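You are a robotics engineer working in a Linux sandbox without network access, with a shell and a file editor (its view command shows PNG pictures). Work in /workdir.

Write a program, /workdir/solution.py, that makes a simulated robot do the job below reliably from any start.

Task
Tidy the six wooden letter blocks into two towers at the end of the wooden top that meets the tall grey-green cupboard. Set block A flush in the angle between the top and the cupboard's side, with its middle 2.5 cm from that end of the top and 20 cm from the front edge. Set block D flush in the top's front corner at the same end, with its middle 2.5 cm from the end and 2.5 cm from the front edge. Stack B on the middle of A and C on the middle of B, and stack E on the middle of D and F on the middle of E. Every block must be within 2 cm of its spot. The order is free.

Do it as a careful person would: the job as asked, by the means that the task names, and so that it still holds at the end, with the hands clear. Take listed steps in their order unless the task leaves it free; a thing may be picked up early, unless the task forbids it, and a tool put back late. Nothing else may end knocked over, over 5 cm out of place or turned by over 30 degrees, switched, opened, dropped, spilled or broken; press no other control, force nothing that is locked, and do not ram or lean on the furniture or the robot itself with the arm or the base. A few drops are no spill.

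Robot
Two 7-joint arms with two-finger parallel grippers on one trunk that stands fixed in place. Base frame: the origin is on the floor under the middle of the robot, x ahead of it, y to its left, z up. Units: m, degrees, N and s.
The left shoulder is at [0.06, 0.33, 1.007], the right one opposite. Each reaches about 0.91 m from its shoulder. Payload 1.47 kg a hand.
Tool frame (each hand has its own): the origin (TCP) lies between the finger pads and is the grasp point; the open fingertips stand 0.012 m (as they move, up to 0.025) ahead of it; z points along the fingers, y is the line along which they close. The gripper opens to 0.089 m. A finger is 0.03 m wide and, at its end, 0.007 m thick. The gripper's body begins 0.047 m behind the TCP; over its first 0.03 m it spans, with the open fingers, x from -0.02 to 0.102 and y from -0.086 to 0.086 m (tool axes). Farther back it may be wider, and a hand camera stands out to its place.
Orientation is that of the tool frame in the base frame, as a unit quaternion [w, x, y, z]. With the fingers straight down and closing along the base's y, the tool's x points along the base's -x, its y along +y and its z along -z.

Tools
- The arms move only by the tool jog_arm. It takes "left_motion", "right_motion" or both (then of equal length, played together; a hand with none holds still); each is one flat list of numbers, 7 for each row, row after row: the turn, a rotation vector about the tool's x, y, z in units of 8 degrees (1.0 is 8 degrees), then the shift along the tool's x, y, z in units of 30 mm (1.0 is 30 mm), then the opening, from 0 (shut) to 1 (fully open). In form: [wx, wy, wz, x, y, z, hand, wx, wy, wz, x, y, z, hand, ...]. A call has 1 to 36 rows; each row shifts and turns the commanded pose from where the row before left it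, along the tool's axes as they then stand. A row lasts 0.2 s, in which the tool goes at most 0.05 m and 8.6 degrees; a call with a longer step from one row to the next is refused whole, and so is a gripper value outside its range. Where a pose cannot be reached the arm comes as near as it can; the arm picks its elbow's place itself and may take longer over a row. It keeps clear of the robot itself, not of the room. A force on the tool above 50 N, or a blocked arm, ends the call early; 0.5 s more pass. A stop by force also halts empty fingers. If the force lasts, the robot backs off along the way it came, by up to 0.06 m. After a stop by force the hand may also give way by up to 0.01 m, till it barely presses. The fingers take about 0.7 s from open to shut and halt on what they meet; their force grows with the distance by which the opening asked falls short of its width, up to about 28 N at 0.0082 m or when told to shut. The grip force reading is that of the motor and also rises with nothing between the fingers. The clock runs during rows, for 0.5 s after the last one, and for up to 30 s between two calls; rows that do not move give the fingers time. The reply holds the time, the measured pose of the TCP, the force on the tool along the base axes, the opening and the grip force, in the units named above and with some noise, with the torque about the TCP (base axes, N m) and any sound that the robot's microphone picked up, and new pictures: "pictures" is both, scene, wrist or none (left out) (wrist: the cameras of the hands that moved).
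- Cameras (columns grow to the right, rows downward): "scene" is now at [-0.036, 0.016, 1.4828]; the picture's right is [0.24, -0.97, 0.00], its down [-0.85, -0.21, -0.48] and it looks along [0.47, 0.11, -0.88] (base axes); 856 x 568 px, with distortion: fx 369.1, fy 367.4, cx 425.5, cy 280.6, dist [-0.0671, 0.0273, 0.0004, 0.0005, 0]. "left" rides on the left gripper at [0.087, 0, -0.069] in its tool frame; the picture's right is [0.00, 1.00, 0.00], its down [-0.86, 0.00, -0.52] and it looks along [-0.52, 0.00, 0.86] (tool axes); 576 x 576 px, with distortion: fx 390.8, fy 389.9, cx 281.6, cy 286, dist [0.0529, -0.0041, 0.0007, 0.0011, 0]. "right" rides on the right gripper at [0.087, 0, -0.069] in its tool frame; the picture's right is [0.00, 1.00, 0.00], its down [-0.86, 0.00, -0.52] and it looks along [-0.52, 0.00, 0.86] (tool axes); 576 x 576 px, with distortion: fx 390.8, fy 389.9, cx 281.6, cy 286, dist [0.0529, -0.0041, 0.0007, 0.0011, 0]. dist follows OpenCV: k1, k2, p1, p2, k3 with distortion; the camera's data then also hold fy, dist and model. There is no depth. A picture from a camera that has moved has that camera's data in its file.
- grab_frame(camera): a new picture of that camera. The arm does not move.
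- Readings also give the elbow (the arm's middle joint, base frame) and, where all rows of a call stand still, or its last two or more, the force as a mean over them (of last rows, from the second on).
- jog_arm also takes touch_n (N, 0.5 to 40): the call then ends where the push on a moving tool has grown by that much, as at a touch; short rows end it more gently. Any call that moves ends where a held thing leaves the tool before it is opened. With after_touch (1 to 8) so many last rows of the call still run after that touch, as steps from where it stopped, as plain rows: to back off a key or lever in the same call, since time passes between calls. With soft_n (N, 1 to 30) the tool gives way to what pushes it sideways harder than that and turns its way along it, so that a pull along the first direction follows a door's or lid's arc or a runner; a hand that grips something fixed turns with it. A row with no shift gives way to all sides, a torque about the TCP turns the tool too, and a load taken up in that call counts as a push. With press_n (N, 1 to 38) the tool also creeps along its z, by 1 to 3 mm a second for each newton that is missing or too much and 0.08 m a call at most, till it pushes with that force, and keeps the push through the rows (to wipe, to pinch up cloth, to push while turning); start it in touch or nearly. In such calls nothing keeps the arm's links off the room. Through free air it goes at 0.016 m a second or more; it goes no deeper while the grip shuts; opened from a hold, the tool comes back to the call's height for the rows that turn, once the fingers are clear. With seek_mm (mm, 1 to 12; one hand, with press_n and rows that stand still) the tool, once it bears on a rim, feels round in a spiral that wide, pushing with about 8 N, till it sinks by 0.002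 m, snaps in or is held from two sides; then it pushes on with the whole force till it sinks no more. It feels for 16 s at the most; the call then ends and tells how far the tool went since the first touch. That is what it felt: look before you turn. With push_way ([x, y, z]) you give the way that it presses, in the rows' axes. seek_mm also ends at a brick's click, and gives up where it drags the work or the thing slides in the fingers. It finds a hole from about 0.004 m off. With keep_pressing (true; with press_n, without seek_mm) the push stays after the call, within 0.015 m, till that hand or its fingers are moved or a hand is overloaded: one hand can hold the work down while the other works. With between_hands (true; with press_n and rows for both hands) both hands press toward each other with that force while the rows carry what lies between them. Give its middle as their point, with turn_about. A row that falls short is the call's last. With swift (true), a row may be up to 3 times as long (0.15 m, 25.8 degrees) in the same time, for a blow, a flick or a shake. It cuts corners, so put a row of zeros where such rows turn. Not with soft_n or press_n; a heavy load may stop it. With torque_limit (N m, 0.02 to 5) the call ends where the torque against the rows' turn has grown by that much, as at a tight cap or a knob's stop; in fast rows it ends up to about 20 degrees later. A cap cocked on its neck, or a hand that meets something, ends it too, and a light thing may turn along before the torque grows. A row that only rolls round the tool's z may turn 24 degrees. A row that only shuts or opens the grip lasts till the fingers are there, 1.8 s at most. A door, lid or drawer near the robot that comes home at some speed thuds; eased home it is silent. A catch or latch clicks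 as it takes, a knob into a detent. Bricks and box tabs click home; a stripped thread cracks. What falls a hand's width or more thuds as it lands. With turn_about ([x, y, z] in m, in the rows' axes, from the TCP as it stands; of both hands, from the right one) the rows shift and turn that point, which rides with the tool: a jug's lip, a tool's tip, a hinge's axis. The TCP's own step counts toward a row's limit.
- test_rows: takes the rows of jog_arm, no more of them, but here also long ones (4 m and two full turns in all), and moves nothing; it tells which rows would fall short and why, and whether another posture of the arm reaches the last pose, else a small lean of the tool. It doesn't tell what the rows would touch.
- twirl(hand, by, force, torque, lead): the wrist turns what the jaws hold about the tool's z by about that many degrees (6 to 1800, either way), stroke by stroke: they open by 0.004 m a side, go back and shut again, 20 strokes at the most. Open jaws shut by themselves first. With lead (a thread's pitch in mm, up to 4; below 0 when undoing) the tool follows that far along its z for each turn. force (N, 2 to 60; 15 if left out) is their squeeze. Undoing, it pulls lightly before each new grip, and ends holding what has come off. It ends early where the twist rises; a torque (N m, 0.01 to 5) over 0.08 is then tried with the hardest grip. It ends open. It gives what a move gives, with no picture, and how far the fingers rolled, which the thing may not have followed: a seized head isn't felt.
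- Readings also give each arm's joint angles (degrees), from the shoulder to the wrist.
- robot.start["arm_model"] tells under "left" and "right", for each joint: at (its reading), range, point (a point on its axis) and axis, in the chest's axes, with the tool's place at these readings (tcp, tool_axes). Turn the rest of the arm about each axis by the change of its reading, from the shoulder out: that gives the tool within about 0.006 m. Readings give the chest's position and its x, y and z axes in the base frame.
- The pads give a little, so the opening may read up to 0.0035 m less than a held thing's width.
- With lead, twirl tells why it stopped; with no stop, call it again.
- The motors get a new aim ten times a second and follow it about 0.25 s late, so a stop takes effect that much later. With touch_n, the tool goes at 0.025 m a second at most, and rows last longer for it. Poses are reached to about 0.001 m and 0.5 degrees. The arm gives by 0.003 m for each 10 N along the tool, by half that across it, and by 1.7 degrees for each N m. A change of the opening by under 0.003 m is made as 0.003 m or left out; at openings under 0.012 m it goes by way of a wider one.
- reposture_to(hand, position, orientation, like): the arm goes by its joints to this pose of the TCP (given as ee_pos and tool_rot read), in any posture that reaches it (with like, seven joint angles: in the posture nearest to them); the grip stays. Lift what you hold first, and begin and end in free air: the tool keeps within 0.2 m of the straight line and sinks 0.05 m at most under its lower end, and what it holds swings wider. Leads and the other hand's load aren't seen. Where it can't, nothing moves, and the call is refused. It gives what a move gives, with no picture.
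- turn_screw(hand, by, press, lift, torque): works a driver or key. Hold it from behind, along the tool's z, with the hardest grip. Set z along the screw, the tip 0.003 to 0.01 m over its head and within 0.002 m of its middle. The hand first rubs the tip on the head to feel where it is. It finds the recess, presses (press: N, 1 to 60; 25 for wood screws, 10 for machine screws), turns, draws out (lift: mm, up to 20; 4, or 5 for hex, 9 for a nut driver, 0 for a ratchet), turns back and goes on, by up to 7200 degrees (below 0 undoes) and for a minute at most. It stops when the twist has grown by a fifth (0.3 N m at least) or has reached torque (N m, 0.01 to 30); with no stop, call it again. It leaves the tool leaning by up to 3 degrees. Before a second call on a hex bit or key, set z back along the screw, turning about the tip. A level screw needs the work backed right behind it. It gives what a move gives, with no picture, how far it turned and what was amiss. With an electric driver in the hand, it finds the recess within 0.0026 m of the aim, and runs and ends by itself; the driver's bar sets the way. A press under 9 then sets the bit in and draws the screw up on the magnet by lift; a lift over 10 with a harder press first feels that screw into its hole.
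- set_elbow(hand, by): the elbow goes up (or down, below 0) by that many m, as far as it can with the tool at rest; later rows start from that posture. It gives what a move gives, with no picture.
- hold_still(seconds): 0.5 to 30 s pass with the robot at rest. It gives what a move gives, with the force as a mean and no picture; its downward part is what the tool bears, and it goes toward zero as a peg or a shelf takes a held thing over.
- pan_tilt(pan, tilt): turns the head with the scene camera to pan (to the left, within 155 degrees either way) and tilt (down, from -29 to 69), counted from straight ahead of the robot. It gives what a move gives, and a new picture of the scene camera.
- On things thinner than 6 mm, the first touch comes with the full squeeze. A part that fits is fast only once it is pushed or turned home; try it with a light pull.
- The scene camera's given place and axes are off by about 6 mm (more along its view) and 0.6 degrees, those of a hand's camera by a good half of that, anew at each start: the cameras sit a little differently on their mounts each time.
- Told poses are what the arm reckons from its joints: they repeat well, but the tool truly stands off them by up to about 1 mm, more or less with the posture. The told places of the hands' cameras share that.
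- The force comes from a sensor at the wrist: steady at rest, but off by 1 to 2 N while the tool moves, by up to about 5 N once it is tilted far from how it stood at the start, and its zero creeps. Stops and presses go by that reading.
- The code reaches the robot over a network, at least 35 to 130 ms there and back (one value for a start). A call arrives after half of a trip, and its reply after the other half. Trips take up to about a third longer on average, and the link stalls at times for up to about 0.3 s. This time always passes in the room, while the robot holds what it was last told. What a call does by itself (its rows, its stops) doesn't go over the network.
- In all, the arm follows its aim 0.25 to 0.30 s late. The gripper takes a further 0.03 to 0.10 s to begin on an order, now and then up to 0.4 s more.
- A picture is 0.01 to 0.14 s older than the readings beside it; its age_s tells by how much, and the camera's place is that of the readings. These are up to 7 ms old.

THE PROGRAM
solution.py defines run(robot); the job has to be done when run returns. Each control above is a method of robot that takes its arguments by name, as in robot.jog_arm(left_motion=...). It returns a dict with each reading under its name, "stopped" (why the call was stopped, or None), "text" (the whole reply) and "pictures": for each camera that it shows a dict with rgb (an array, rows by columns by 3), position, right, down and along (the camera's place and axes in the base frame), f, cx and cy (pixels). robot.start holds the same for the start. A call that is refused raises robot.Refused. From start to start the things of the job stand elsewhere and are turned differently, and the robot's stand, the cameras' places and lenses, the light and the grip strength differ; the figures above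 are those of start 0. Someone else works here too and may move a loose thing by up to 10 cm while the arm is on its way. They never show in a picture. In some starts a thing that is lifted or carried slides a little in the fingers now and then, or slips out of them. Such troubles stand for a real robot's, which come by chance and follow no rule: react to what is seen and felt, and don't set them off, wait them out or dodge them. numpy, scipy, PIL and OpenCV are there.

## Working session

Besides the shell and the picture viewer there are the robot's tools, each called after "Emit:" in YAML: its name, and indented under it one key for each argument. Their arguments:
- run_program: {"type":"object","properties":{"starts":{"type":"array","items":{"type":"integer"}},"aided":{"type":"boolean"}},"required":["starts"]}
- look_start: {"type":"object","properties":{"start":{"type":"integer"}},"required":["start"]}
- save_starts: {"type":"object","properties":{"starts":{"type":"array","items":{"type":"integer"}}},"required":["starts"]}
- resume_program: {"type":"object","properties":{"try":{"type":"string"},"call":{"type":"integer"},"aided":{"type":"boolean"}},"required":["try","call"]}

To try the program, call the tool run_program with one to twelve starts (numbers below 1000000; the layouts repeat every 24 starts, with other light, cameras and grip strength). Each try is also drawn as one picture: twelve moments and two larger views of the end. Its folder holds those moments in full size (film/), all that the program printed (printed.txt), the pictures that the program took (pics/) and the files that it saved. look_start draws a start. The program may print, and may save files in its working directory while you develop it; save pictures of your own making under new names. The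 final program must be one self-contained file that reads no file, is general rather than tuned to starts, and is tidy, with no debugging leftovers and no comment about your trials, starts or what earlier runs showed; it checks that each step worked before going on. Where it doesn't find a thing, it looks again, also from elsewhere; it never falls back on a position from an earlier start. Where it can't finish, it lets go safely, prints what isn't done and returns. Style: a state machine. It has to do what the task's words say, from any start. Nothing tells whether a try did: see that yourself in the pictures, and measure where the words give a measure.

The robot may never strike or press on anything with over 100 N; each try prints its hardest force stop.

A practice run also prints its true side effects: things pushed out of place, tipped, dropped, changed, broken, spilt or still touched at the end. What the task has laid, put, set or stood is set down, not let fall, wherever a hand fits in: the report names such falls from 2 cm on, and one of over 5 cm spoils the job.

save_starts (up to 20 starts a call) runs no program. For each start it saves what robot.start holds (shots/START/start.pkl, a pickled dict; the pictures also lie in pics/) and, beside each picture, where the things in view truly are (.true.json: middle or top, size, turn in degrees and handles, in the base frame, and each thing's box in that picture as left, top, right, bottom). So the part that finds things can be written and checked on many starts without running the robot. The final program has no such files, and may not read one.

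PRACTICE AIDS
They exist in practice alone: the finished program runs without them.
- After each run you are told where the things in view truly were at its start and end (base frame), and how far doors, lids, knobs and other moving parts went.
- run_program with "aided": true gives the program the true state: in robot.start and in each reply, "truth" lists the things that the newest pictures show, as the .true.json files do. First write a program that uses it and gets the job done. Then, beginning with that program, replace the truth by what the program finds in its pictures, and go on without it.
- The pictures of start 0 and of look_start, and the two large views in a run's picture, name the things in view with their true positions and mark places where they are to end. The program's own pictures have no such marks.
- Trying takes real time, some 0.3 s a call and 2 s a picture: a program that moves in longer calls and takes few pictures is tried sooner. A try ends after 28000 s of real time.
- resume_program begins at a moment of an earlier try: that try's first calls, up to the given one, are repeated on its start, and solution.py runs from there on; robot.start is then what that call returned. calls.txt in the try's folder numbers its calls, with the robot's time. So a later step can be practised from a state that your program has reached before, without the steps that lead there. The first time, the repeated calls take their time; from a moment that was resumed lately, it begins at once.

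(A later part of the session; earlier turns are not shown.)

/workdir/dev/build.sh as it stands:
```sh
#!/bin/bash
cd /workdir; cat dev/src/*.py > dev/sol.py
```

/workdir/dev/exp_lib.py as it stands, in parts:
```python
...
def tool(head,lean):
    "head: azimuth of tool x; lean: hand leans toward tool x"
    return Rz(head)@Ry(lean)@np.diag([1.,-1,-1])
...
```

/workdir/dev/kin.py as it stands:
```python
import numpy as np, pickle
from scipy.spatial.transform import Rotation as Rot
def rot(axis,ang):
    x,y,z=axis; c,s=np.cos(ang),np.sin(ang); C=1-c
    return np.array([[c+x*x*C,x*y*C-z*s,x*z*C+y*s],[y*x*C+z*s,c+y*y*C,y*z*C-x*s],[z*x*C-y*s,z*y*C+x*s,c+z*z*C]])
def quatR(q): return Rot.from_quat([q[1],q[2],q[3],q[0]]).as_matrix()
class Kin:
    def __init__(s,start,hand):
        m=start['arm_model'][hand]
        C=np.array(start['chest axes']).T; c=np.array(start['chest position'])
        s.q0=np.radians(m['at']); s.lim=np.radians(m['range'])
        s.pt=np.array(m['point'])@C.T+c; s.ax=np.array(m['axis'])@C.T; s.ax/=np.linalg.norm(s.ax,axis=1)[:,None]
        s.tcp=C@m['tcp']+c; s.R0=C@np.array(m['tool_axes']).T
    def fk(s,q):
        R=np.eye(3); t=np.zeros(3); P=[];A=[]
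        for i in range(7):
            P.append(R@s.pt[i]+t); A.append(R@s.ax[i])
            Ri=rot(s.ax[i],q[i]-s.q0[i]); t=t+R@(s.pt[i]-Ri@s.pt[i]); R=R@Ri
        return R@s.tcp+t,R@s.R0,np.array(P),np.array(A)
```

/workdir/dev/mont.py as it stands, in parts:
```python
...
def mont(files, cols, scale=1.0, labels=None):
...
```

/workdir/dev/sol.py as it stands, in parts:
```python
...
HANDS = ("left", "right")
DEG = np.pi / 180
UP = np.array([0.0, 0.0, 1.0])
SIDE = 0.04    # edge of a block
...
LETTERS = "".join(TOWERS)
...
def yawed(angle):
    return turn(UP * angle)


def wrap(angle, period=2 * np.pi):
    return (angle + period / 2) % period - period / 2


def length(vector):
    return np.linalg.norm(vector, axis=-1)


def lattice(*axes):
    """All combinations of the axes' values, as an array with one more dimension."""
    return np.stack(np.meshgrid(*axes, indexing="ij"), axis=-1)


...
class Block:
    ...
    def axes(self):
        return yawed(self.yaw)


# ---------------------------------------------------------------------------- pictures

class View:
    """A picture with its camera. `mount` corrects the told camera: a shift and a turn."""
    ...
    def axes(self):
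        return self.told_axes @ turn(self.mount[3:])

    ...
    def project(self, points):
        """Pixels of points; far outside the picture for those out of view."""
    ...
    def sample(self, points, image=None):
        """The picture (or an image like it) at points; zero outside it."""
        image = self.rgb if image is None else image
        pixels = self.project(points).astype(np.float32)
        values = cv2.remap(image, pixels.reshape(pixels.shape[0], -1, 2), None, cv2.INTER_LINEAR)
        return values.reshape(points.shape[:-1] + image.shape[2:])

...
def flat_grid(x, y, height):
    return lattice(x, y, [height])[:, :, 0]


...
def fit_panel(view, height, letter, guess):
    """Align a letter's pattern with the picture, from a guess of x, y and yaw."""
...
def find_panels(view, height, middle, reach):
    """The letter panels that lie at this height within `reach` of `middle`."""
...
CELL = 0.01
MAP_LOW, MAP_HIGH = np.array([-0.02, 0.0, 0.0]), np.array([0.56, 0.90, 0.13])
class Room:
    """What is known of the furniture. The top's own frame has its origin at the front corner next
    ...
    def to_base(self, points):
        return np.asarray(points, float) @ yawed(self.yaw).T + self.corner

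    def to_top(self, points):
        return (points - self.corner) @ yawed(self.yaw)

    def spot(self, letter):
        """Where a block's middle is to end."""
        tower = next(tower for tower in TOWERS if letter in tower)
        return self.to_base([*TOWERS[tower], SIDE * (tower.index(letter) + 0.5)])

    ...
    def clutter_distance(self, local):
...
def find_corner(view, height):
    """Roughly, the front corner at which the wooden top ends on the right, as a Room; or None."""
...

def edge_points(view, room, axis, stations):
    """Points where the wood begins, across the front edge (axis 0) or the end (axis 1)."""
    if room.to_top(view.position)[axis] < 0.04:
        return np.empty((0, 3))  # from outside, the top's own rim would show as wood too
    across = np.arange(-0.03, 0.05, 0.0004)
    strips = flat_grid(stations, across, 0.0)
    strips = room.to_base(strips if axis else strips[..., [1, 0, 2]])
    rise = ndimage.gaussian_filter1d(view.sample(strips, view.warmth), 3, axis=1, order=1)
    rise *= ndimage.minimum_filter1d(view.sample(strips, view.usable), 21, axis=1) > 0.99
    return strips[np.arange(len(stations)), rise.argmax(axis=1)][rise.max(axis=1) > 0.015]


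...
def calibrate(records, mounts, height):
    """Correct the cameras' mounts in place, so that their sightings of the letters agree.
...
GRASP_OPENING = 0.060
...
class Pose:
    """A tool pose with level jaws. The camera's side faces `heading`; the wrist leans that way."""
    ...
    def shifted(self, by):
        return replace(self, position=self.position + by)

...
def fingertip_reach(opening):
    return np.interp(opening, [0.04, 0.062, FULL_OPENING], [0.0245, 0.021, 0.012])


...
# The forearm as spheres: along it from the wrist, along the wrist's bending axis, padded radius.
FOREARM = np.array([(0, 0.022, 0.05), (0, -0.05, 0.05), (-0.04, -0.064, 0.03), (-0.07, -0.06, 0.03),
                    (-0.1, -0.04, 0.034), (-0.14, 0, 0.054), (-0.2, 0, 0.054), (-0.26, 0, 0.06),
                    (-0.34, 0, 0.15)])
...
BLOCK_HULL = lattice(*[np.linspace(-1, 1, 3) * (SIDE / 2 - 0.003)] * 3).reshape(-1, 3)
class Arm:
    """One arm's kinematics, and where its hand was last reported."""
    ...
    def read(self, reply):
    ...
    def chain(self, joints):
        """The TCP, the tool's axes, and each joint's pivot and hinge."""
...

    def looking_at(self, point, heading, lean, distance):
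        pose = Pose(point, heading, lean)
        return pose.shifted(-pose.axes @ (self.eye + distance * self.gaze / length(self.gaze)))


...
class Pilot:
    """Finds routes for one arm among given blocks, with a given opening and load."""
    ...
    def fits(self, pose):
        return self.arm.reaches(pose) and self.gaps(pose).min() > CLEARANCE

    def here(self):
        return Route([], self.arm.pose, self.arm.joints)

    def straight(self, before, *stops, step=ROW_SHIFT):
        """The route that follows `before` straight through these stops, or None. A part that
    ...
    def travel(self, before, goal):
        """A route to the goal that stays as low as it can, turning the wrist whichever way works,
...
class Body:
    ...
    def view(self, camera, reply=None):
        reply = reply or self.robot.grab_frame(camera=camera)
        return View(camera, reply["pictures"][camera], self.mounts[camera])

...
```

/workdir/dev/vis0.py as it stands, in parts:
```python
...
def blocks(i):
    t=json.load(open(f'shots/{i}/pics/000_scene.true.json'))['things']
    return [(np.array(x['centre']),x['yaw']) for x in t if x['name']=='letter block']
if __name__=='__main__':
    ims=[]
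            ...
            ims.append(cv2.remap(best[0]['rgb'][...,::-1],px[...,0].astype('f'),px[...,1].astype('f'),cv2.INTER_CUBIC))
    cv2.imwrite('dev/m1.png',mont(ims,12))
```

```bash
cd /workdir; cat > dev/t4.py <<'E'
import sys,pickle; sys.path.insert(0,'dev')
from sol import *; from mont import mont
from vis0 import blocks
np.set_printoptions(precision=2,suppress=True,linewidth=200)
ims=[]
for st,cor in ((0,(.35,-.17)),(3,(.55,-.27)),(20,(.35,-.17))):
    log=pickle.load(open(f'runs/006_start{st}/log.pkl','rb'))
    M={c:np.zeros(6) for c in(*HANDS,'scene')}
    V=[View(k['camera'],r['pictures'][k['camera']],M[k['camera']]) for n,k,r,_ in log if n=='grab_frame']
    room=Room([*cor,.85],0); B=dict(zip(LETTERS,blocks(st)))
    rec=[(v,s) for v in V[3:] for s in find_panels(v,.89,room.to_base([.15,.33,0]),.3)]
    h,e=calibrate(rec,{c:M[c] for c in HANDS},.85); print(st,h,e)
    for v in V[3:]:
        S=[fit_panel(v,h+SIDE,s.letter,(*s.block.centre[:2],s.block.yaw)) for w,s in rec if w is v]
        f,en=[room.to_top(edge_points(v,Room([*cor,h],0),a,np.arange(.03,.5 if a==0 else .12,.005))) for a in (0,1)]
        print(v.camera,v.position,'blk err',np.mean([(s.block.centre-B[s.letter][0])*1000 for s in S],0) if S else None,'size %.3f'%np.mean([s.size for s in S] or [0]),'front',np.percentile(f[:,0]*1000,[20,50,80]) if len(f) else None,'end',np.percentile(en[:,1]*1000,[20,50,80]) if len(en) else None)
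    v=[v for v in V[3:] if v.camera=='right'][-1 if st!=3 else 2]
    g=room.to_base(flat_grid(np.arange(.22,-.03,-.0007),np.arange(.12,-.05,-.0007),h-.85)); im=v.sample(g)[...,::-1].astype(np.uint8).copy()
    im[round(.22/.0007),::4]=(0,0,255); im[::4,round(.12/.0007)]=(0,0,255); ims.append(im)
    for w in (V[2],v):
        g=room.to_base(lattice(np.arange(0,.3,.001),[0.],np.arange(.3,0,-.001))[:,0].transpose(1,0,2)); ims.append(w.sample(g)[...,::-1].astype(np.uint8))
cv2.imwrite('dev/m1.png',mont(ims,3))
E
python3 dev/t4.py
```

```text
0 0.8506563465283252 0.18526033312146434
right [0.2  0.01 1.09] blk err [-6.59 -1.74  0.66] size 1.128 front None end [-4.   -3.6  -3.36]
right [ 0.42 -0.06  1.12] blk err [-0.55  0.07  0.66] size 0.986 front [4.  4.8 5.6] end [-4.4 -4.4 -4. ]
left [0.34 0.09 1.09] blk err [-1.04 -0.1   0.66] size 1.125 front None end None
left [0.5  0.16 1.15] blk err [-0.74 -0.73  0.66] size 1.103 front [5.2 5.4 6.4] end None
left [0.49 0.16 1.15] blk err [ 0.72 -0.42  0.66] size 1.042 front [4.4 5.2 6.4] end None
left [0.43 0.31 1.09] blk err [0.65 0.71 0.66] size 1.000 front [2.8 3.2 4.4] end [-4.4 -2.8 -2.8]
3 0.8497778847700805 0.4133453229042968
right [0.52 0.1  1.11] blk err [ 0.1   0.26 -0.22] size 1.034 front None end None
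right [0.69 0.06 1.17] blk err [-0.37 -1.12 -0.22] size 1.016 front [-13.2   1.4   4. ] end [-11.44 -11.2  -10.96]
right [ 0.62 -0.15  1.13] blk err None size 0.000 front [2.24 2.8  2.8 ] end [-6.8 -6.8 -6. ]
right [ 0.65 -0.12  1.1 ] blk err [-0.55  1.14 -0.22] size 1.034 front [3.2 3.6 3.6] end None
left [0.52 0.01 1.1 ] blk err [-0.12  0.82 -0.22] size 1.005 front None end None
left [0.7  0.04 1.16] blk err [-0.14  0.8  -0.22] size 1.000 front [-10.24   2.     2.48] end None
left [0.68 0.06 1.17] blk err [-0.    0.75 -0.22] size 0.998 front [-2.4  1.6  2. ] end None
left [0.62 0.22 1.1 ] blk err [ 0.62  0.02 -0.22] size 1.008 front [2.72 2.8  2.8 ] end [-9.28 -8.8  -8.64]
20 0.8513647194391936 0.16672812740567433
right [0.2  0.02 1.1 ] blk err [-0.07 -0.28  1.36] size 1.036 front None end [-4.4 -4.  -4. ]
right [ 0.42 -0.05  1.12] blk err [-0.55 -0.06  1.36] size 0.994 front [3.6 4.  4.8] end [-5.2 -5.  -4.8]
left [0.34 0.09 1.1 ] blk err [ 0.49 -0.5   1.36] size 0.988 front None end None
left [0.49 0.16 1.16] blk err [1.05 0.   1.36] size 0.989 front [5.2 5.2 5.6] end None
left [0.49 0.16 1.16] blk err [ 0.84 -0.36  1.36] size 0.989 front [4.8 5.2 6.4] end None
left [0.42 0.32 1.1 ] blk err [ 0.58 -0.48  1.36] size 0.981 front [2.4 6.2 7.2] end [-2.4 -2.2 -2. ]
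```

View /workdir/dev/m1.png

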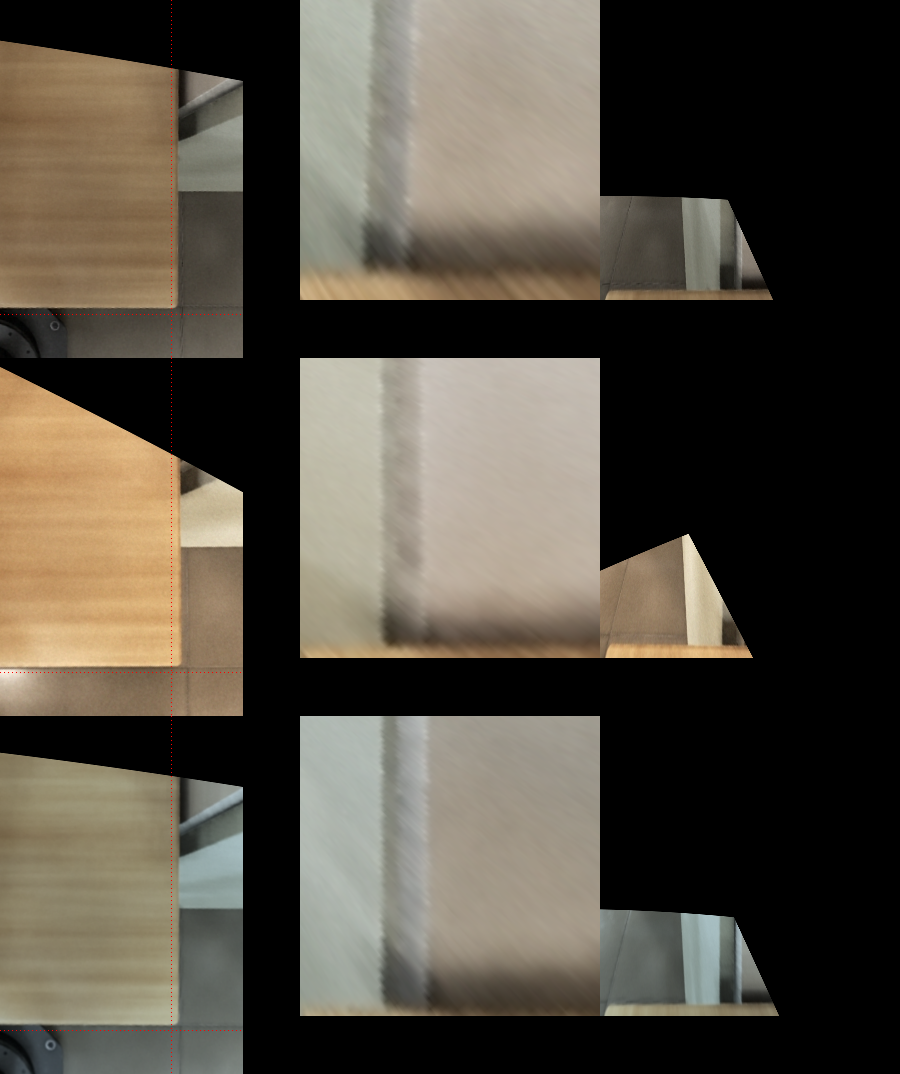

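```bash
cd /workdir; python3 - <<'E'
p='dev/src/45_survey.py'; s=open(p).read()
s=s.replace('''def edge_points(''','''def find_cupboard_front(view, room):
    """How far behind the top's front edge the grey-green doors give way to the cupboard's side."""
    depths = np.arange(-0.08, 0.3, 0.002)
    side = room.to_base(lattice(depths, [0.0], np.arange(0.05, 0.25, 0.005))[:, 0])
    colours = np.log(view.sample(side) + 10)
    redness = np.median(colours[..., 0] - colours[..., 1], axis=1)
    rise = ndimage.correlate1d(redness, np.repeat([-1 / 20, 1 / 20], 20), mode="nearest")
    return max(depths[rise.argmax()] - 0.01, 0.0) if rise.max() > 0.02 else None


def map_clutter(views, room, blocks):
    """For each cell above the top, its distance from things other than these blocks. A cell
    counts as taken unless some picture shows bare wood, or a block, through it."""
    cells = room.to_base(lattice(*[np.arange(low, high + CELL / 2, CELL)
                                   for low, high in zip(MAP_LOW, MAP_HIGH)]))
    taken = np.ones(cells.shape[:3], bool)
    for view in views:
        top = cells[3:, 1:, 0]
        on_top = view.sample(top, view.warmth)[view.sample(top, view.usable) > 0.99]
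        if len(on_top) < 200:
            continue
        wood = np.percentile(on_top, 70)
        clear = (cv2.blur(view.warmth, (3, 3)) > 0.8 * wood - 0.12) * view.usable
        for block in blocks:
            outline = view.project(block.centre + 1.35 * BLOCK_HULL @ block.axes.T)
            if outline.min() > -500:
                cv2.fillConvexPoly(clear, cv2.convexHull(outline.astype(np.int32)), 1.0)
        taken &= view.sample(cells, clear) < 0.99
    taken[:5] = taken[:, :4] = False  # beyond the edges the pictures show floor and cupboard
    taken = np.logical_and.accumulate(ndimage.maximum_filter(taken, (3, 3, 1)), axis=2) & taken
    return ndimage.distance_transform_edt(~taken) * CELL - CELL / 2


def edge_points(''')
open(p,'w').write(s)
E
dev/build.sh
cat > dev/t5.py <<'E'
import sys,pickle; sys.path.insert(0,'dev')
from sol import *; from mont import mont
from vis0 import blocks
ims=[]
for st,cor in ((0,(.354,-.175)),(3,(.554,-.275)),(20,(.354,-.175))):
    log=pickle.load(open(f'runs/006_start{st}/log.pkl','rb'))
    M={c:np.zeros(6) for c in(*HANDS,'scene')}
    V=[View(k['camera'],r['pictures'][k['camera']],M[k['camera']]) for n,k,r,_ in log if n=='grab_frame']
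    r0=find_corner(V[2],.85); print('front',find_cupboard_front(V[2],r0)+r0.corner[0]-cor[0])
    room=Room([*cor,.85],0); B=[Block(c,y*DEG) for c,y in blocks(st)]
    rec=[(v,s) for v in V[3:] for s in find_panels(v,.89,room.to_base([.15,.33,0]),.3)]
    h,e=calibrate(rec,{c:M[c] for c in HANDS},.85)
    g=room.to_base(flat_grid(np.arange(.56,-.02,-.002),np.arange(.9,0,-.002),0))
    ims.append(V[2].sample(g)[...,::-1].astype(np.uint8))
    v=V[-1]; ims.append(cv2.applyColorMap(np.clip(v.sample(g,v.warmth)*200+50,0,255).astype(np.uint8),cv2.COLORMAP_JET)*(v.sample(g,v.usable)>.5)[...,None].astype(np.uint8))
    for vs in (V[2:],):
        gaps=map_clutter(vs,room,B); hm=(gaps<0).sum(2)
        ims.append(cv2.resize(cv2.applyColorMap((hm[::-1,::-1]*18).astype(np.uint8),cv2.COLORMAP_JET),None,fx=5,fy=5,interpolation=0))
cv2.imwrite('dev/m1.png',mont(ims,3))
E
python3 dev/t5.py
```

```text
front 0.11400000000000038
front 0.08400000000000052
front 0.10800000000000037
```

View /workdir/dev/m1.png

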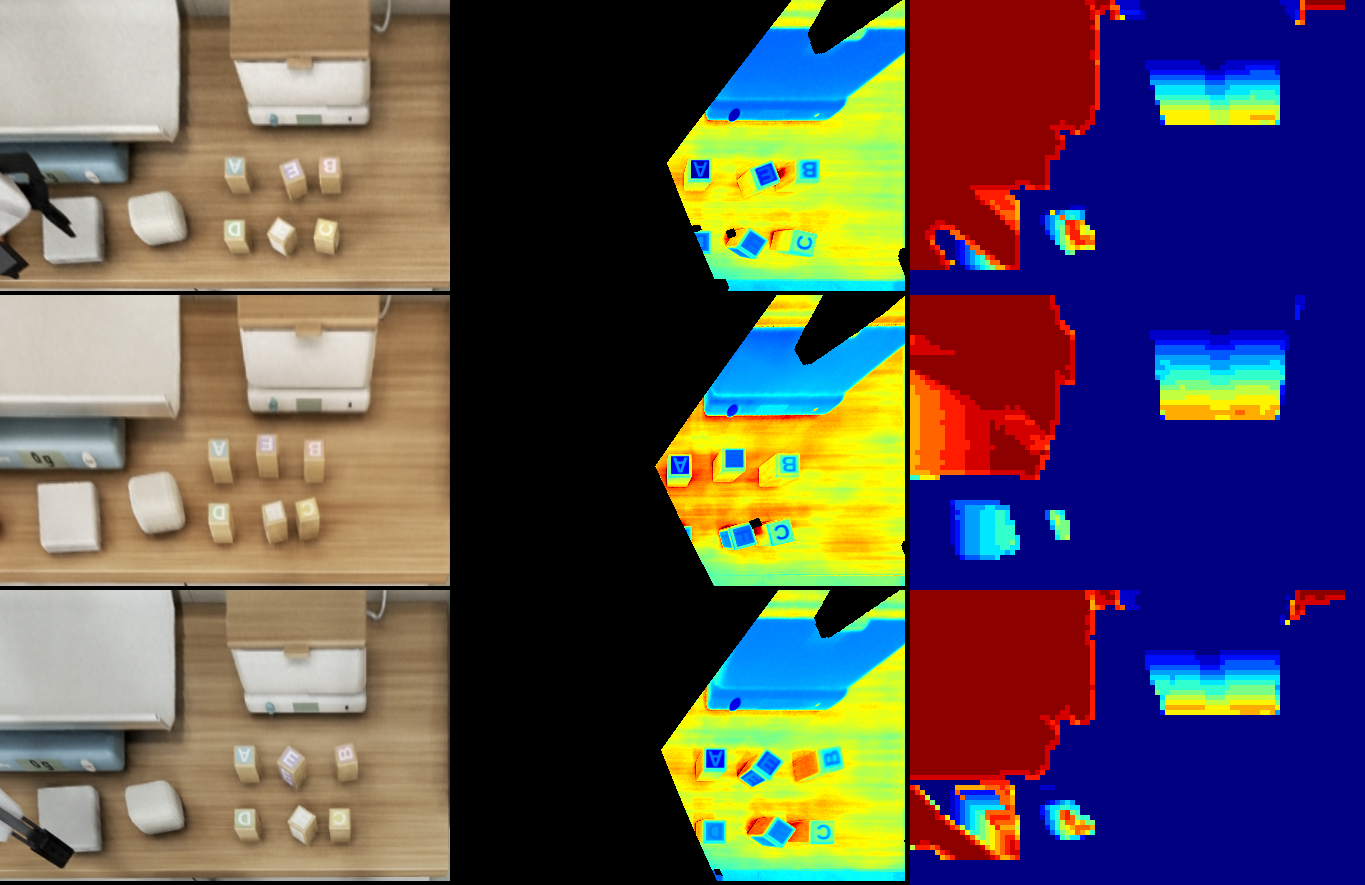

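```bash
cd /workdir; python3 - <<'E'
p='dev/src/45_survey.py'; s=open(p).read()
a=s.index('def map_clutter('); b=s.index('def edge_points(')
s=s[:a]+'''def map_clutter(views, room, blocks):
    """For each cell above the top, its distance from things other than these blocks. A cell
    counts as taken unless some picture shows bare wood, or a block, through it."""
    cells = room.to_base(lattice(*[np.arange(low, high + CELL / 2, CELL)
                                   for low, high in zip(MAP_LOW, MAP_HIGH)]))
    taken = np.ones(cells.shape[:3], bool)
    for view in views:
        top = cells[3:, 1:, 0]
        on_top = view.sample(top, view.warmth)[view.sample(top, view.usable) > 0.99]
        if len(on_top) < 200:
            continue
        wood = cv2.blur(view.warmth, (3, 3)) > 0.82 * np.percentile(on_top, 70) - 0.1
        clear_to = 2 * wood * view.usable  # how far each pixel's ray is known to run free
        for block in sorted(blocks, key=lambda block: -length(block.centre - view.position)):
            outline = view.project(block.centre + 1.35 * BLOCK_HULL @ block.axes.T)
            if outline.min() > -500:
                cv2.fillConvexPoly(clear_to, cv2.convexHull(outline.astype(np.int32)),
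                                   length(block.centre - view.position) + SIDE)
        taken &= view.sample(cells, cv2.erode(clear_to, None)) < length(cells - view.position)
    taken[:5] = taken[:, :4] = False  # beyond the edges the pictures show floor and cupboard
    standing = np.logical_and.accumulate(ndimage.maximum_filter(taken, (3, 3, 1)), axis=2) & taken
    solid = ndimage.binary_opening(standing, np.ones((2, 2, 2)))
    # Things at the back may have wooden lids, which look like the top: fill in over and behind them.
    back = round((0.28 - MAP_LOW[0]) / CELL)
    solid[back:] = np.logical_or.accumulate(ndimage.maximum_filter(solid[back:], (1, 1, 5)), axis=0)
    return ndimage.distance_transform_edt(~solid) * CELL - CELL / 2


'''+s[b:]
open(p,'w').write(s)
p='dev/src/50_arm.py'; s=open(p).read()
s=s.replace('''    def looking_at(''','''    def homeward(self, point):
        """The level direction from a point to the shoulder."""
        way = (self.shoulder - point) * [1, 1, 0]
        return way / length(way)

    def looking_at(''')
s=s.replace('''[(0, 0.022, 0.05), (0, -0.05, 0.05), (-0.04, -0.064, 0.03), (-0.07, -0.06, 0.03),
                    (-0.1, -0.04, 0.034),''','''[(0, 0.022, 0.05), (0, -0.05, 0.052), (-0.04, -0.06, 0.04), (-0.07, -0.054, 0.04),
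                    (-0.1, -0.036, 0.042),''')
s+='''# ---------------------------------------------------------------------------- planning a move

LEANS = np.array([0, 13, 26, 33, 40, -13, -26, -38]) * DEG
TWISTS = np.array([0, *np.outer(np.arange(4, 33, 4), [1, -1]).ravel()]) * DEG
CARRY_RISE = SIDE + 0.008  # takes a held block, or the fingers, just over the other blocks
NEARLY_DOWN = 0.007        # the last stretch above a support, which is made slowly
LOOK_RISE = 0.075


@dataclass
class Grip:
    """How a block sits in the hand: the lean at which it is level, and its middle in the tool."""
    lean: float
    offset: np.ndarray

    @classmethod
    def leaning(cls, lean):
        """The deepest grip at this lean that keeps the fingertips off the block's support."""
        lowest = fingertip_reach(SIDE) * np.cos(lean) + 0.016 * abs(np.sin(lean))
        return cls(lean, np.array([0, 0, (lowest + 0.005 - SIDE / 2) / np.cos(lean)]))

    def pose(self, block):
        """The tool's pose on a block, with the camera's side toward the block's own x."""
        pose = Pose(block.centre, block.yaw, self.lean)
        return pose.shifted(-pose.axes @ self.offset)


GRIPS = [Grip.leaning(lean) for lean in LEANS]


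@dataclass
class Move:
    """One block's way from `source` to `target`. Their yaws are the hand's headings."""
    letter: str
    arm: Arm
    grip: Grip
    source: Block
    target: Block


def sides(block):
    return [replace(block, yaw=block.yaw + k * np.pi / 2) for k in range(4)]


def facing_like(pose, other):
    """The pose with its heading unwound to lie nearest the other's."""
    return replace(pose, heading=other.heading + wrap(pose.heading - other.heading))


class Planner:
    """Chooses the arm, the grip and the routes for moving one block among the others."""

    def __init__(self, arms, room, blocks, letter):
        self.arms, self.room, self.letter = list(arms), room, letter
        self.others = [block for name, block in blocks.items() if name != letter]

    def empty(self, arm, *also):
        return Pilot(arm, self.room, [*self.others, *also], GRASP_OPENING)

    def loaded(self, arm, grip):
        return Pilot(arm, self.room, self.others, SIDE, grip)

    @staticmethod
    def above(pilot, pose, rise):
        """A pose this much higher, drawn back toward the shoulder as far as needed; or None."""
        home = pilot.arm.homeward(pose.position)
        raised = (pose.shifted(UP * rise + home * back) for back in (0, 0.02, 0.04, 0.06))
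        return next(filter(pilot.fits, raised), None)

    # The legs of a move. Each continues a route, and gives None where there is no way.

    def to_block(self, arm, before, grip, block):
        pilot = self.empty(arm, block)
        lookout = self.above(pilot, grip.pose(block), LOOK_RISE)
        return lookout and pilot.travel(before, lookout)

    def onto_block(self, arm, before, grip, block):
        grasp = facing_like(grip.pose(block), before.end)
        return self.empty(arm, block).straight(before, grasp.shifted(UP * CARRY_RISE), grasp)

    def to_target(self, arm, before, grip, target):
        """Lift the block, and bring it to where the camera sees the support under it."""
        pilot, pose = self.loaded(arm, grip), grip.pose(target)
        eye = pose.position + pose.axes @ arm.eye - target.centre
        slope = (eye[2] + SIDE / 2) / max(eye @ pose.facing - SIDE / 2, 0.01)
        hover = self.above(pilot, pose, np.clip(SIDE * slope + 0.004, 0.03, 0.07))
        lifted = self.above(pilot, before.end, max(
            self.room.height + SIDE / 2 + CARRY_RISE - (before.end.position + before.end.axes @ grip.offset)[2],
            0.012))
        lift = hover and lifted and pilot.straight(before, before.end.shifted(UP * 0.012), lifted)
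        carry = lift and pilot.travel(lift, hover)
        return carry and replace(carry, poses=lift.poses + carry.poses)

    def onto_target(self, arm, before, grip, target):
        """To just above the support, with the block level."""
        pose = facing_like(grip.pose(target), before.end)
        return self.loaded(arm, grip).straight(before, pose.shifted(UP * 0.016),
                                               pose.shifted(UP * NEARLY_DOWN))

    def off_block(self, arm, before, block):
        """Take the open fingers off a block, upward or else sideways, to where it can be seen."""
        pilot, pose = self.empty(arm, block), before.end
        for way in (UP * CARRY_RISE, pose.facing * 0.045 + UP * 0.012):
            lookout = self.above(pilot, pose.shifted(way), LOOK_RISE - way[2])
            route = lookout and pilot.straight(before, pose.shifted(way), lookout)
            if route:
                return route
        return None

    def rehearse_setting(self, arm, before, grip, target):
        route = self.to_target(arm, before, grip, target)
        route = route and self.onto_target(arm, route, grip, target)
        route = route and self.empty(arm).straight(route, route.end.shifted(-UP * NEARLY_DOWN))
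        return route and self.off_block(arm, route, target)

    # The choices, each with a cost.

    def tightness(self, arm, grip, block):
        """A cost for the hand's nearness to other things at a block; None where it doesn't fit."""
        pilot, pose = self.empty(arm), grip.pose(block)
        if not pilot.fits(pose):
            return None
        centres = pilot.spheres[:, :3] @ pose.axes.T + pose.position
        off_support = centres[:, 2] - pilot.spheres[:, 3] > block.centre[2] - SIDE / 2 + 0.016
        return 200 * max(0.014 - pilot.gaps(pose)[off_support].min(), 0)

    def grasps(self, arm, grip, block):
        costs = [(self.tightness(arm, grip, side), side) for side in sides(block)]
        return [(cost + 0.2 * abs(wrap(side.yaw - arm.pose.heading)), side)
                for cost, side in costs if cost is not None]

    def settings(self, arm, grip, target, twists=TWISTS):
        """Ways to set a block on a target: square to it, or twisted where the reach needs that."""
        found = []
        for twist in twists:
            corner_out = SIDE / 2 * (np.cos(twist) + abs(np.sin(twist)))
            off_end = max(corner_out + 0.001 - self.room.to_top(target.centre)[1], 0)
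            centre = target.centre + yawed(self.room.yaw) @ [0, off_end, 0]
            for side in sides(Block(centre, target.yaw + twist)):
                cost = self.tightness(arm, grip, side)
                if cost is not None:
                    found.append((cost + abs(twist) / DEG, side))
            if len(found) >= 8:
                break
        return sorted(found, key=lambda choice: choice[0])

    def plan(self, source, target, busy=None, twists=TWISTS):
        """The cheapest Move from source to target that works all the way, or None."""
        options = []
        for arm, grip in itertools.product(self.arms, GRIPS):
            grasps = self.grasps(arm, grip, source)
            settings = self.settings(arm, grip, target, twists) if grasps else []
            beside_cupboard = self.room.to_top(arm.shoulder)[1] < 0
            base = abs(grip.lean) + (grip.lean < 0) + (arm is not busy) + 0.5 * beside_cupboard
            options += [(base + cost_a + cost_b + 0.2 * abs(wrap(a.yaw - b.yaw)),
                         Move(self.letter, arm, grip, a, b))
                        for (cost_a, a), (cost_b, b) in itertools.product(grasps, settings)]
        picked, failures = {}, {}
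        for _, move in sorted(options, key=lambda option: option[0]):
            arm, grip = move.arm, move.grip
            grasp, setting = (arm.hand, grip.lean, move.source.yaw), (arm.hand, grip.lean, move.target.yaw)
            if failures.get(setting, 0) >= 2:
                continue
            if grasp not in picked:
                route = self.to_block(arm, self.empty(arm).here(), grip, move.source)
                picked[grasp] = route and self.onto_block(arm, route, grip, move.source)
            if picked[grasp]:
                if self.rehearse_setting(arm, picked[grasp], grip, move.target):
                    return move
                failures[setting] = failures.get(setting, 0) + 1
        return None

    def free_places(self, source, target):
        """Roomy places on the top, clear of the towers, the handiest first."""
        grid = flat_grid(np.arange(0.07, 0.25, 0.03), np.arange(0.13, 0.5, 0.03), SIDE / 2).reshape(-1, 3)
        room_around = self.room.clutter_distance(grid)
        grid = self.room.to_base(grid)
        for block in self.others:
            room_around = np.minimum(room_around, length((grid - block.centre)[:, :2]) - SIDE / 2)
        cost = (length(grid - source.centre) + 1.5 * length(grid - target.centre)
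                - 3 * np.minimum(room_around, 0.1))
        return [Block(grid[i], self.room.yaw) for i in np.argsort(cost) if room_around[i] > 0.05]

    def plan_relay(self, source, target, busy=None):
        """A Move to a free place from which the block can go on to the target, or None."""
        places = self.free_places(source, target)
        for place in places[:6] + places[6::4][:6]:
            for yaw in (0, 22 * DEG, -22 * DEG):
                halfway = replace(place, yaw=place.yaw + yaw)
                first = self.plan(source, halfway, busy, twists=[0.0])
                if first and self.plan(halfway, target):
                    return first
        return None


'''
open(p,'w').write(s)
E
dev/build.sh
cat > dev/t6.py <<'E'
import sys,pickle,time,json; sys.path.insert(0,'dev')
from sol import *
from vis0 import blocks
def mkroom(st):
    B=blocks(st); dx=B[3][0][0]-0.43
    t=json.load(open(f'shots/{st}/pics/000_scene.true.json'))['things']
    dy=[x['centre'][1] for x in t if x['name']=='used nappy'] or [0.4]; dy=dy[0]-0.4
    room=Room([.354+dx,-.175+dy,.85],0.0); room.cupboard_front=0.10
    cells=lattice(*[np.arange(l,h+CELL/2,CELL) for l,h in zip(MAP_LOW,MAP_HIGH)])+[.354,-.175,0]
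    solid=np.zeros(cells.shape[:3],bool)
    for lo,hi in (((.655,-.015,0),(1,.235,.12)),((.42,.355,0),(.5,.445,.07)),((.535,.34,0),(1,1,.13)),((.39,.52,0),(.52,.64,.05))):
        solid|=((cells>=lo)&(cells<=hi)).all(-1)
    room.gaps=ndimage.distance_transform_edt(~solid)*CELL-CELL/2
    return room,{l:Block(c,y*DEG) for l,(c,y) in zip(LETTERS,B)}
def setarm(a,r): a.pose=replace(r.end,heading=wrap(r.end.heading)); a.joints=r.joints; a.axes=r.end.axes
def park(a,room,j7):
    sg=1 if a.hand=='left' else -1
    az=np.arctan2(.12*sg,.2); q=np.radians([-sg*az/DEG,-48,0,137,0,90,j7]); p,R,_,_=a.chain(q)
    a.joints=q; a.axes=R; a.pose=Pose(p,np.arctan2(R[0,1],-R[1,1]),np.arctan2(-R[2,0],-R[2,2]))
def solve(st,rng=None):
    s=pickle.load(open(f'shots/{st}/start.pkl','rb')); arms={h:Arm(h,s) for h in HANDS}
    room,B=mkroom(st); out=[]; busy=None
    for a in arms.values(): park(a,room,110)
    t=time.time()
    for l in LETTERS:
        if rng is not None and rng.random()<.5:
            for _ in range(100):
                d=rng.uniform(.03,.1); an=rng.uniform(0,7); c=B[l].centre+[d*np.cos(an),d*np.sin(an),0]; lo=room.to_top(c)
                if lo[0]>.03 and room.clutter_distance(lo[None])[0]>.032 and all(length(c-b.centre)>.058 for k,b in B.items() if k!=l): B[l]=Block(c,rng.uniform(0,7)); break
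        for it in range(3):
            tgt=Block(room.spot(l),room.yaw); P=Planner(arms.values(),room,B,l)
            m=P.plan(B[l],tgt,busy); direct=bool(m)
            m=m or P.plan_relay(B[l],tgt,busy)
            if not m: out.append(l+':FAIL'); B[l]=tgt; break
            a=m.arm
            if busy is not None and busy is not a: park(busy,room,busy.joints[6]/DEG)
            busy=a
            r=P.to_block(a,P.empty(a).here(),m.grip,m.source); n=len(r.poses); r=P.onto_block(a,r,m.grip,m.source); n+=len(P.to_target(a,r,m.grip,m.target).poses); r=P.rehearse_setting(a,r,m.grip,m.target); setarm(a,r)
            out.append('%s%s:%s l%d h%d n%d'%(l,'' if direct else '*',a.hand[0],round(m.grip.lean/DEG),round(wrap(m.target.yaw)/DEG),n)); B[l]=m.target
            if direct: break
    print(st,room.corner[:2].round(2),'%.0fs'%(time.time()-t),' | '.join(out),np.degrees(busy.joints[:3]).round(),flush=True)
if __name__=='__main__':
    seed=int(sys.argv[1])
    for st in map(int,sys.argv[2:]): solve(st,np.random.default_rng(seed*100+st) if seed else None)
E
export OMP_NUM_THREADS=1; (timeout 500 python3 dev/t6.py 0 0 2 4 6 8 10 12 14 16 18 20 22 > dev/o1.txt 2>&1 & timeout 500 python3 dev/t6.py 0 3 17 19 23 21 1 5 7 9 11 13 15 > dev/o2.txt 2>&1; wait); cat dev/o1.txt dev/o2.txt
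```

```text
0 [ 0.35 -0.18] 3s A*:l l13 h-180 n60 | A:l l40 h90 n70 | B:l l26 h90 n21 | C:l l40 h90 n34 | D:l l0 h-180 n70 | E:l l0 h-180 n29 | F:l l0 h-180 n31 [ 83.  23. -34.]
2 [ 0.45 -0.28] 5s A*:l l-26 h0 n36 | A:l l40 h106 n113 | B:l l40 h102 n110 | C:r l40 h90 n64 | D:r l13 h-180 n33 | E:r l13 h-180 n29 | F:r l13 h-180 n28 [  4. -21.   7.]
4 [ 0.35 -0.18] 2s A:l l26 h90 n67 | B:l l40 h90 n93 | C:l l40 h90 n114 | D:l l0 h-180 n46 | E:l l0 h-180 n33 | F:l l0 h-180 n35 [ 69.  21. -17.]
6 [ 0.4  -0.23] 2s A*:l l0 h-90 n48 | A:l l40 h90 n79 | B:l l40 h90 n20 | C:l l40 h90 n26 | D:l l0 h-180 n70 | E:l l0 h-180 n31 | F:l l0 h-180 n33 [48. 41. 15.]
8 [ 0.45 -0.28] 6s A*:l l13 h-180 n60 | A:l l40 h102 n63 | B*:l l13 h-180 n65 | B:l l40 h102 n69 | C:r l40 h90 n65 | D:r l13 h-180 n35 | E:r l13 h-180 n31 | F:r l13 h-180 n30 [-95.  44. 125.]
10 [ 0.4  -0.23] 2s A:l l26 h90 n79 | B:l l40 h90 n21 | C:l l40 h90 n118 | D:l l0 h-180 n55 | E:l l0 h-180 n125 | F:l l0 h-180 n31 [31. 51. 61.]
12 [ 0.35 -0.18] 2s A:l l26 h90 n66 | B:l l26 h90 n22 | C:l l40 h90 n114 | D:l l33 h-180 n77 | E:l l0 h-180 n32 | F:l l0 h-180 n33 [ 93.  27. -50.]
14 [ 0.35 -0.18] 2s A:l l26 h90 n81 | B:l l40 h90 n21 | C:l l40 h90 n26 | D:l l0 h-180 n55 | E:l l0 h-180 n29 | F:l l0 h-180 n29 [13. 32. 62.]
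16 [ 0.35 -0.23] 2s A:l l26 h90 n81 | B:l l26 h90 n20 | C:l l40 h90 n118 | D:l l0 h-180 n55 | E:l l0 h-180 n29 | F:l l0 h-180 n89 [29. 40. 53.]
18 [ 0.4  -0.23] 2s A*:l l0 h-90 n49 | A:l l40 h90 n53 | B:l l40 h90 n20 | C:l l40 h90 n116 | D:l l0 h-180 n70 | E:l l0 h-180 n29 | F:l l0 h-180 n31 [54. 40.  2.]
20 [ 0.35 -0.18] 2s A:l l26 h90 n81 | B:l l26 h90 n94 | C:l l40 h90 n24 | D:l l0 h-180 n54 | E:l l0 h-180 n27 | F:l l0 h-180 n29 [-79. -34. 115.]
22 [ 0.4  -0.23] 3s A*:l l13 h-180 n50 | A:l l40 h90 n70 | B:l l26 h90 n105 | C:l l40 h90 n106 | D:l l0 h-180 n70 | E:l l0 h-180 n29 | F:l l0 h-180 n89 [40. 43. 32.]
3 [ 0.55 -0.28] 3s A*:l l-38 h-22 n39 | A:r l33 h106 n54 | B*:r l-26 h0 n35 | B:r l40 h106 n48 | C:r l40 h110 n78 | D:r l33 h-180 n35 | E:r l-38 h0 n45 | F:r l13 h-180 n45 [ 58.  -2. -48.]
17 [ 0.5  -0.23] 4s A*:l l-26 h0 n38 | A:l l40 h110 n114 | B:l l40 h110 n110 | C:r l40 h102 n68 | D:r l40 h-180 n36 | E:l l13 h-180 n67 | F:l l13 h-180 n32 [47. 39. 17.]
19 [ 0.5  -0.23] 4s A*:l l-26 h0 n36 | A:l l40 h110 n114 | B*:l l13 h-180 n66 | B:l l40 h110 n70 | C:r l40 h102 n62 | D:r l26 h-180 n32 | E:r l26 h-180 n108 | F:r l13 h-180 n28 [-2. -9. 18.]
23 [ 0.5  -0.18] 3s A*:l l-26 h0 n36 | A:l l40 h98 n112 | B:l l40 h98 n18 | C:l l40 h102 n22 | D:l l0 h-180 n69 | E:l l13 h-180 n130 | F:l l0 h-180 n29 [29. 43. 41.]
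21 [ 0.4  -0.12] 2s A:l l26 h90 n81 | B:l l40 h90 n93 | C:l l40 h90 n34 | D:l l0 h-180 n46 | E:l l0 h-180 n31 | F:l l0 h-180 n95 [ 9. 26. 53.]
1 [ 0.4  -0.18] 2s A:l l26 h90 n85 | B:l l40 h90 n93 | C:l l40 h90 n28 | D:l l26 h-180 n74 | E:l l0 h-180 n32 | F:l l0 h-180 n89 [23. 34. 46.]
5 [ 0.4  -0.18] 2s A:l l26 h90 n80 | B:l l26 h90 n24 | C:l l40 h90 n34 | D:l l0 h-180 n61 | E:l l0 h-180 n33 | F:l l0 h-180 n35 [33. 30. 29.]
7 [ 0.4  -0.23] 2s A:l l26 h90 n81 | B:l l33 h90 n93 | C:l l40 h90 n114 | D:l l0 h-180 n61 | E:l l0 h-180 n87 | F:l l0 h-180 n89 [42. 42. 27.]
9 [ 0.4  -0.18] 2s A:l l26 h90 n81 | B:l l40 h90 n93 | C:l l40 h90 n114 | D:l l0 h-180 n63 | E:l l0 h-180 n33 | F:l l0 h-180 n93 [39. 28. 20.]
11 [ 0.4  -0.23] 3s A*:l l0 h-180 n60 | A:l l40 h90 n71 | B:l l26 h90 n19 | C:l l40 h90 n118 | D:l l0 h-180 n54 | E:l l0 h-180 n27 | F:l l0 h-180 n29 [48. 41. 15.]
13 [ 0.35 -0.18] 4s A:l l26 h90 n66 | B:l l40 h90 n105 | C:l l40 h90 n116 | D:l l26 h-180 n83 | E:l l0 h-180 n46 | F:l l0 h-180 n33 [ 94.  28. -52.]
15 [ 0.35 -0.23] 2s A*:l l13 h-180 n50 | A:l l40 h90 n70 | B:l l40 h90 n22 | C:l l40 h90 n28 | D:l l0 h-180 n46 | E:l l0 h-180 n31 | F:l l0 h-180 n33 [27. 42. 57.]
```

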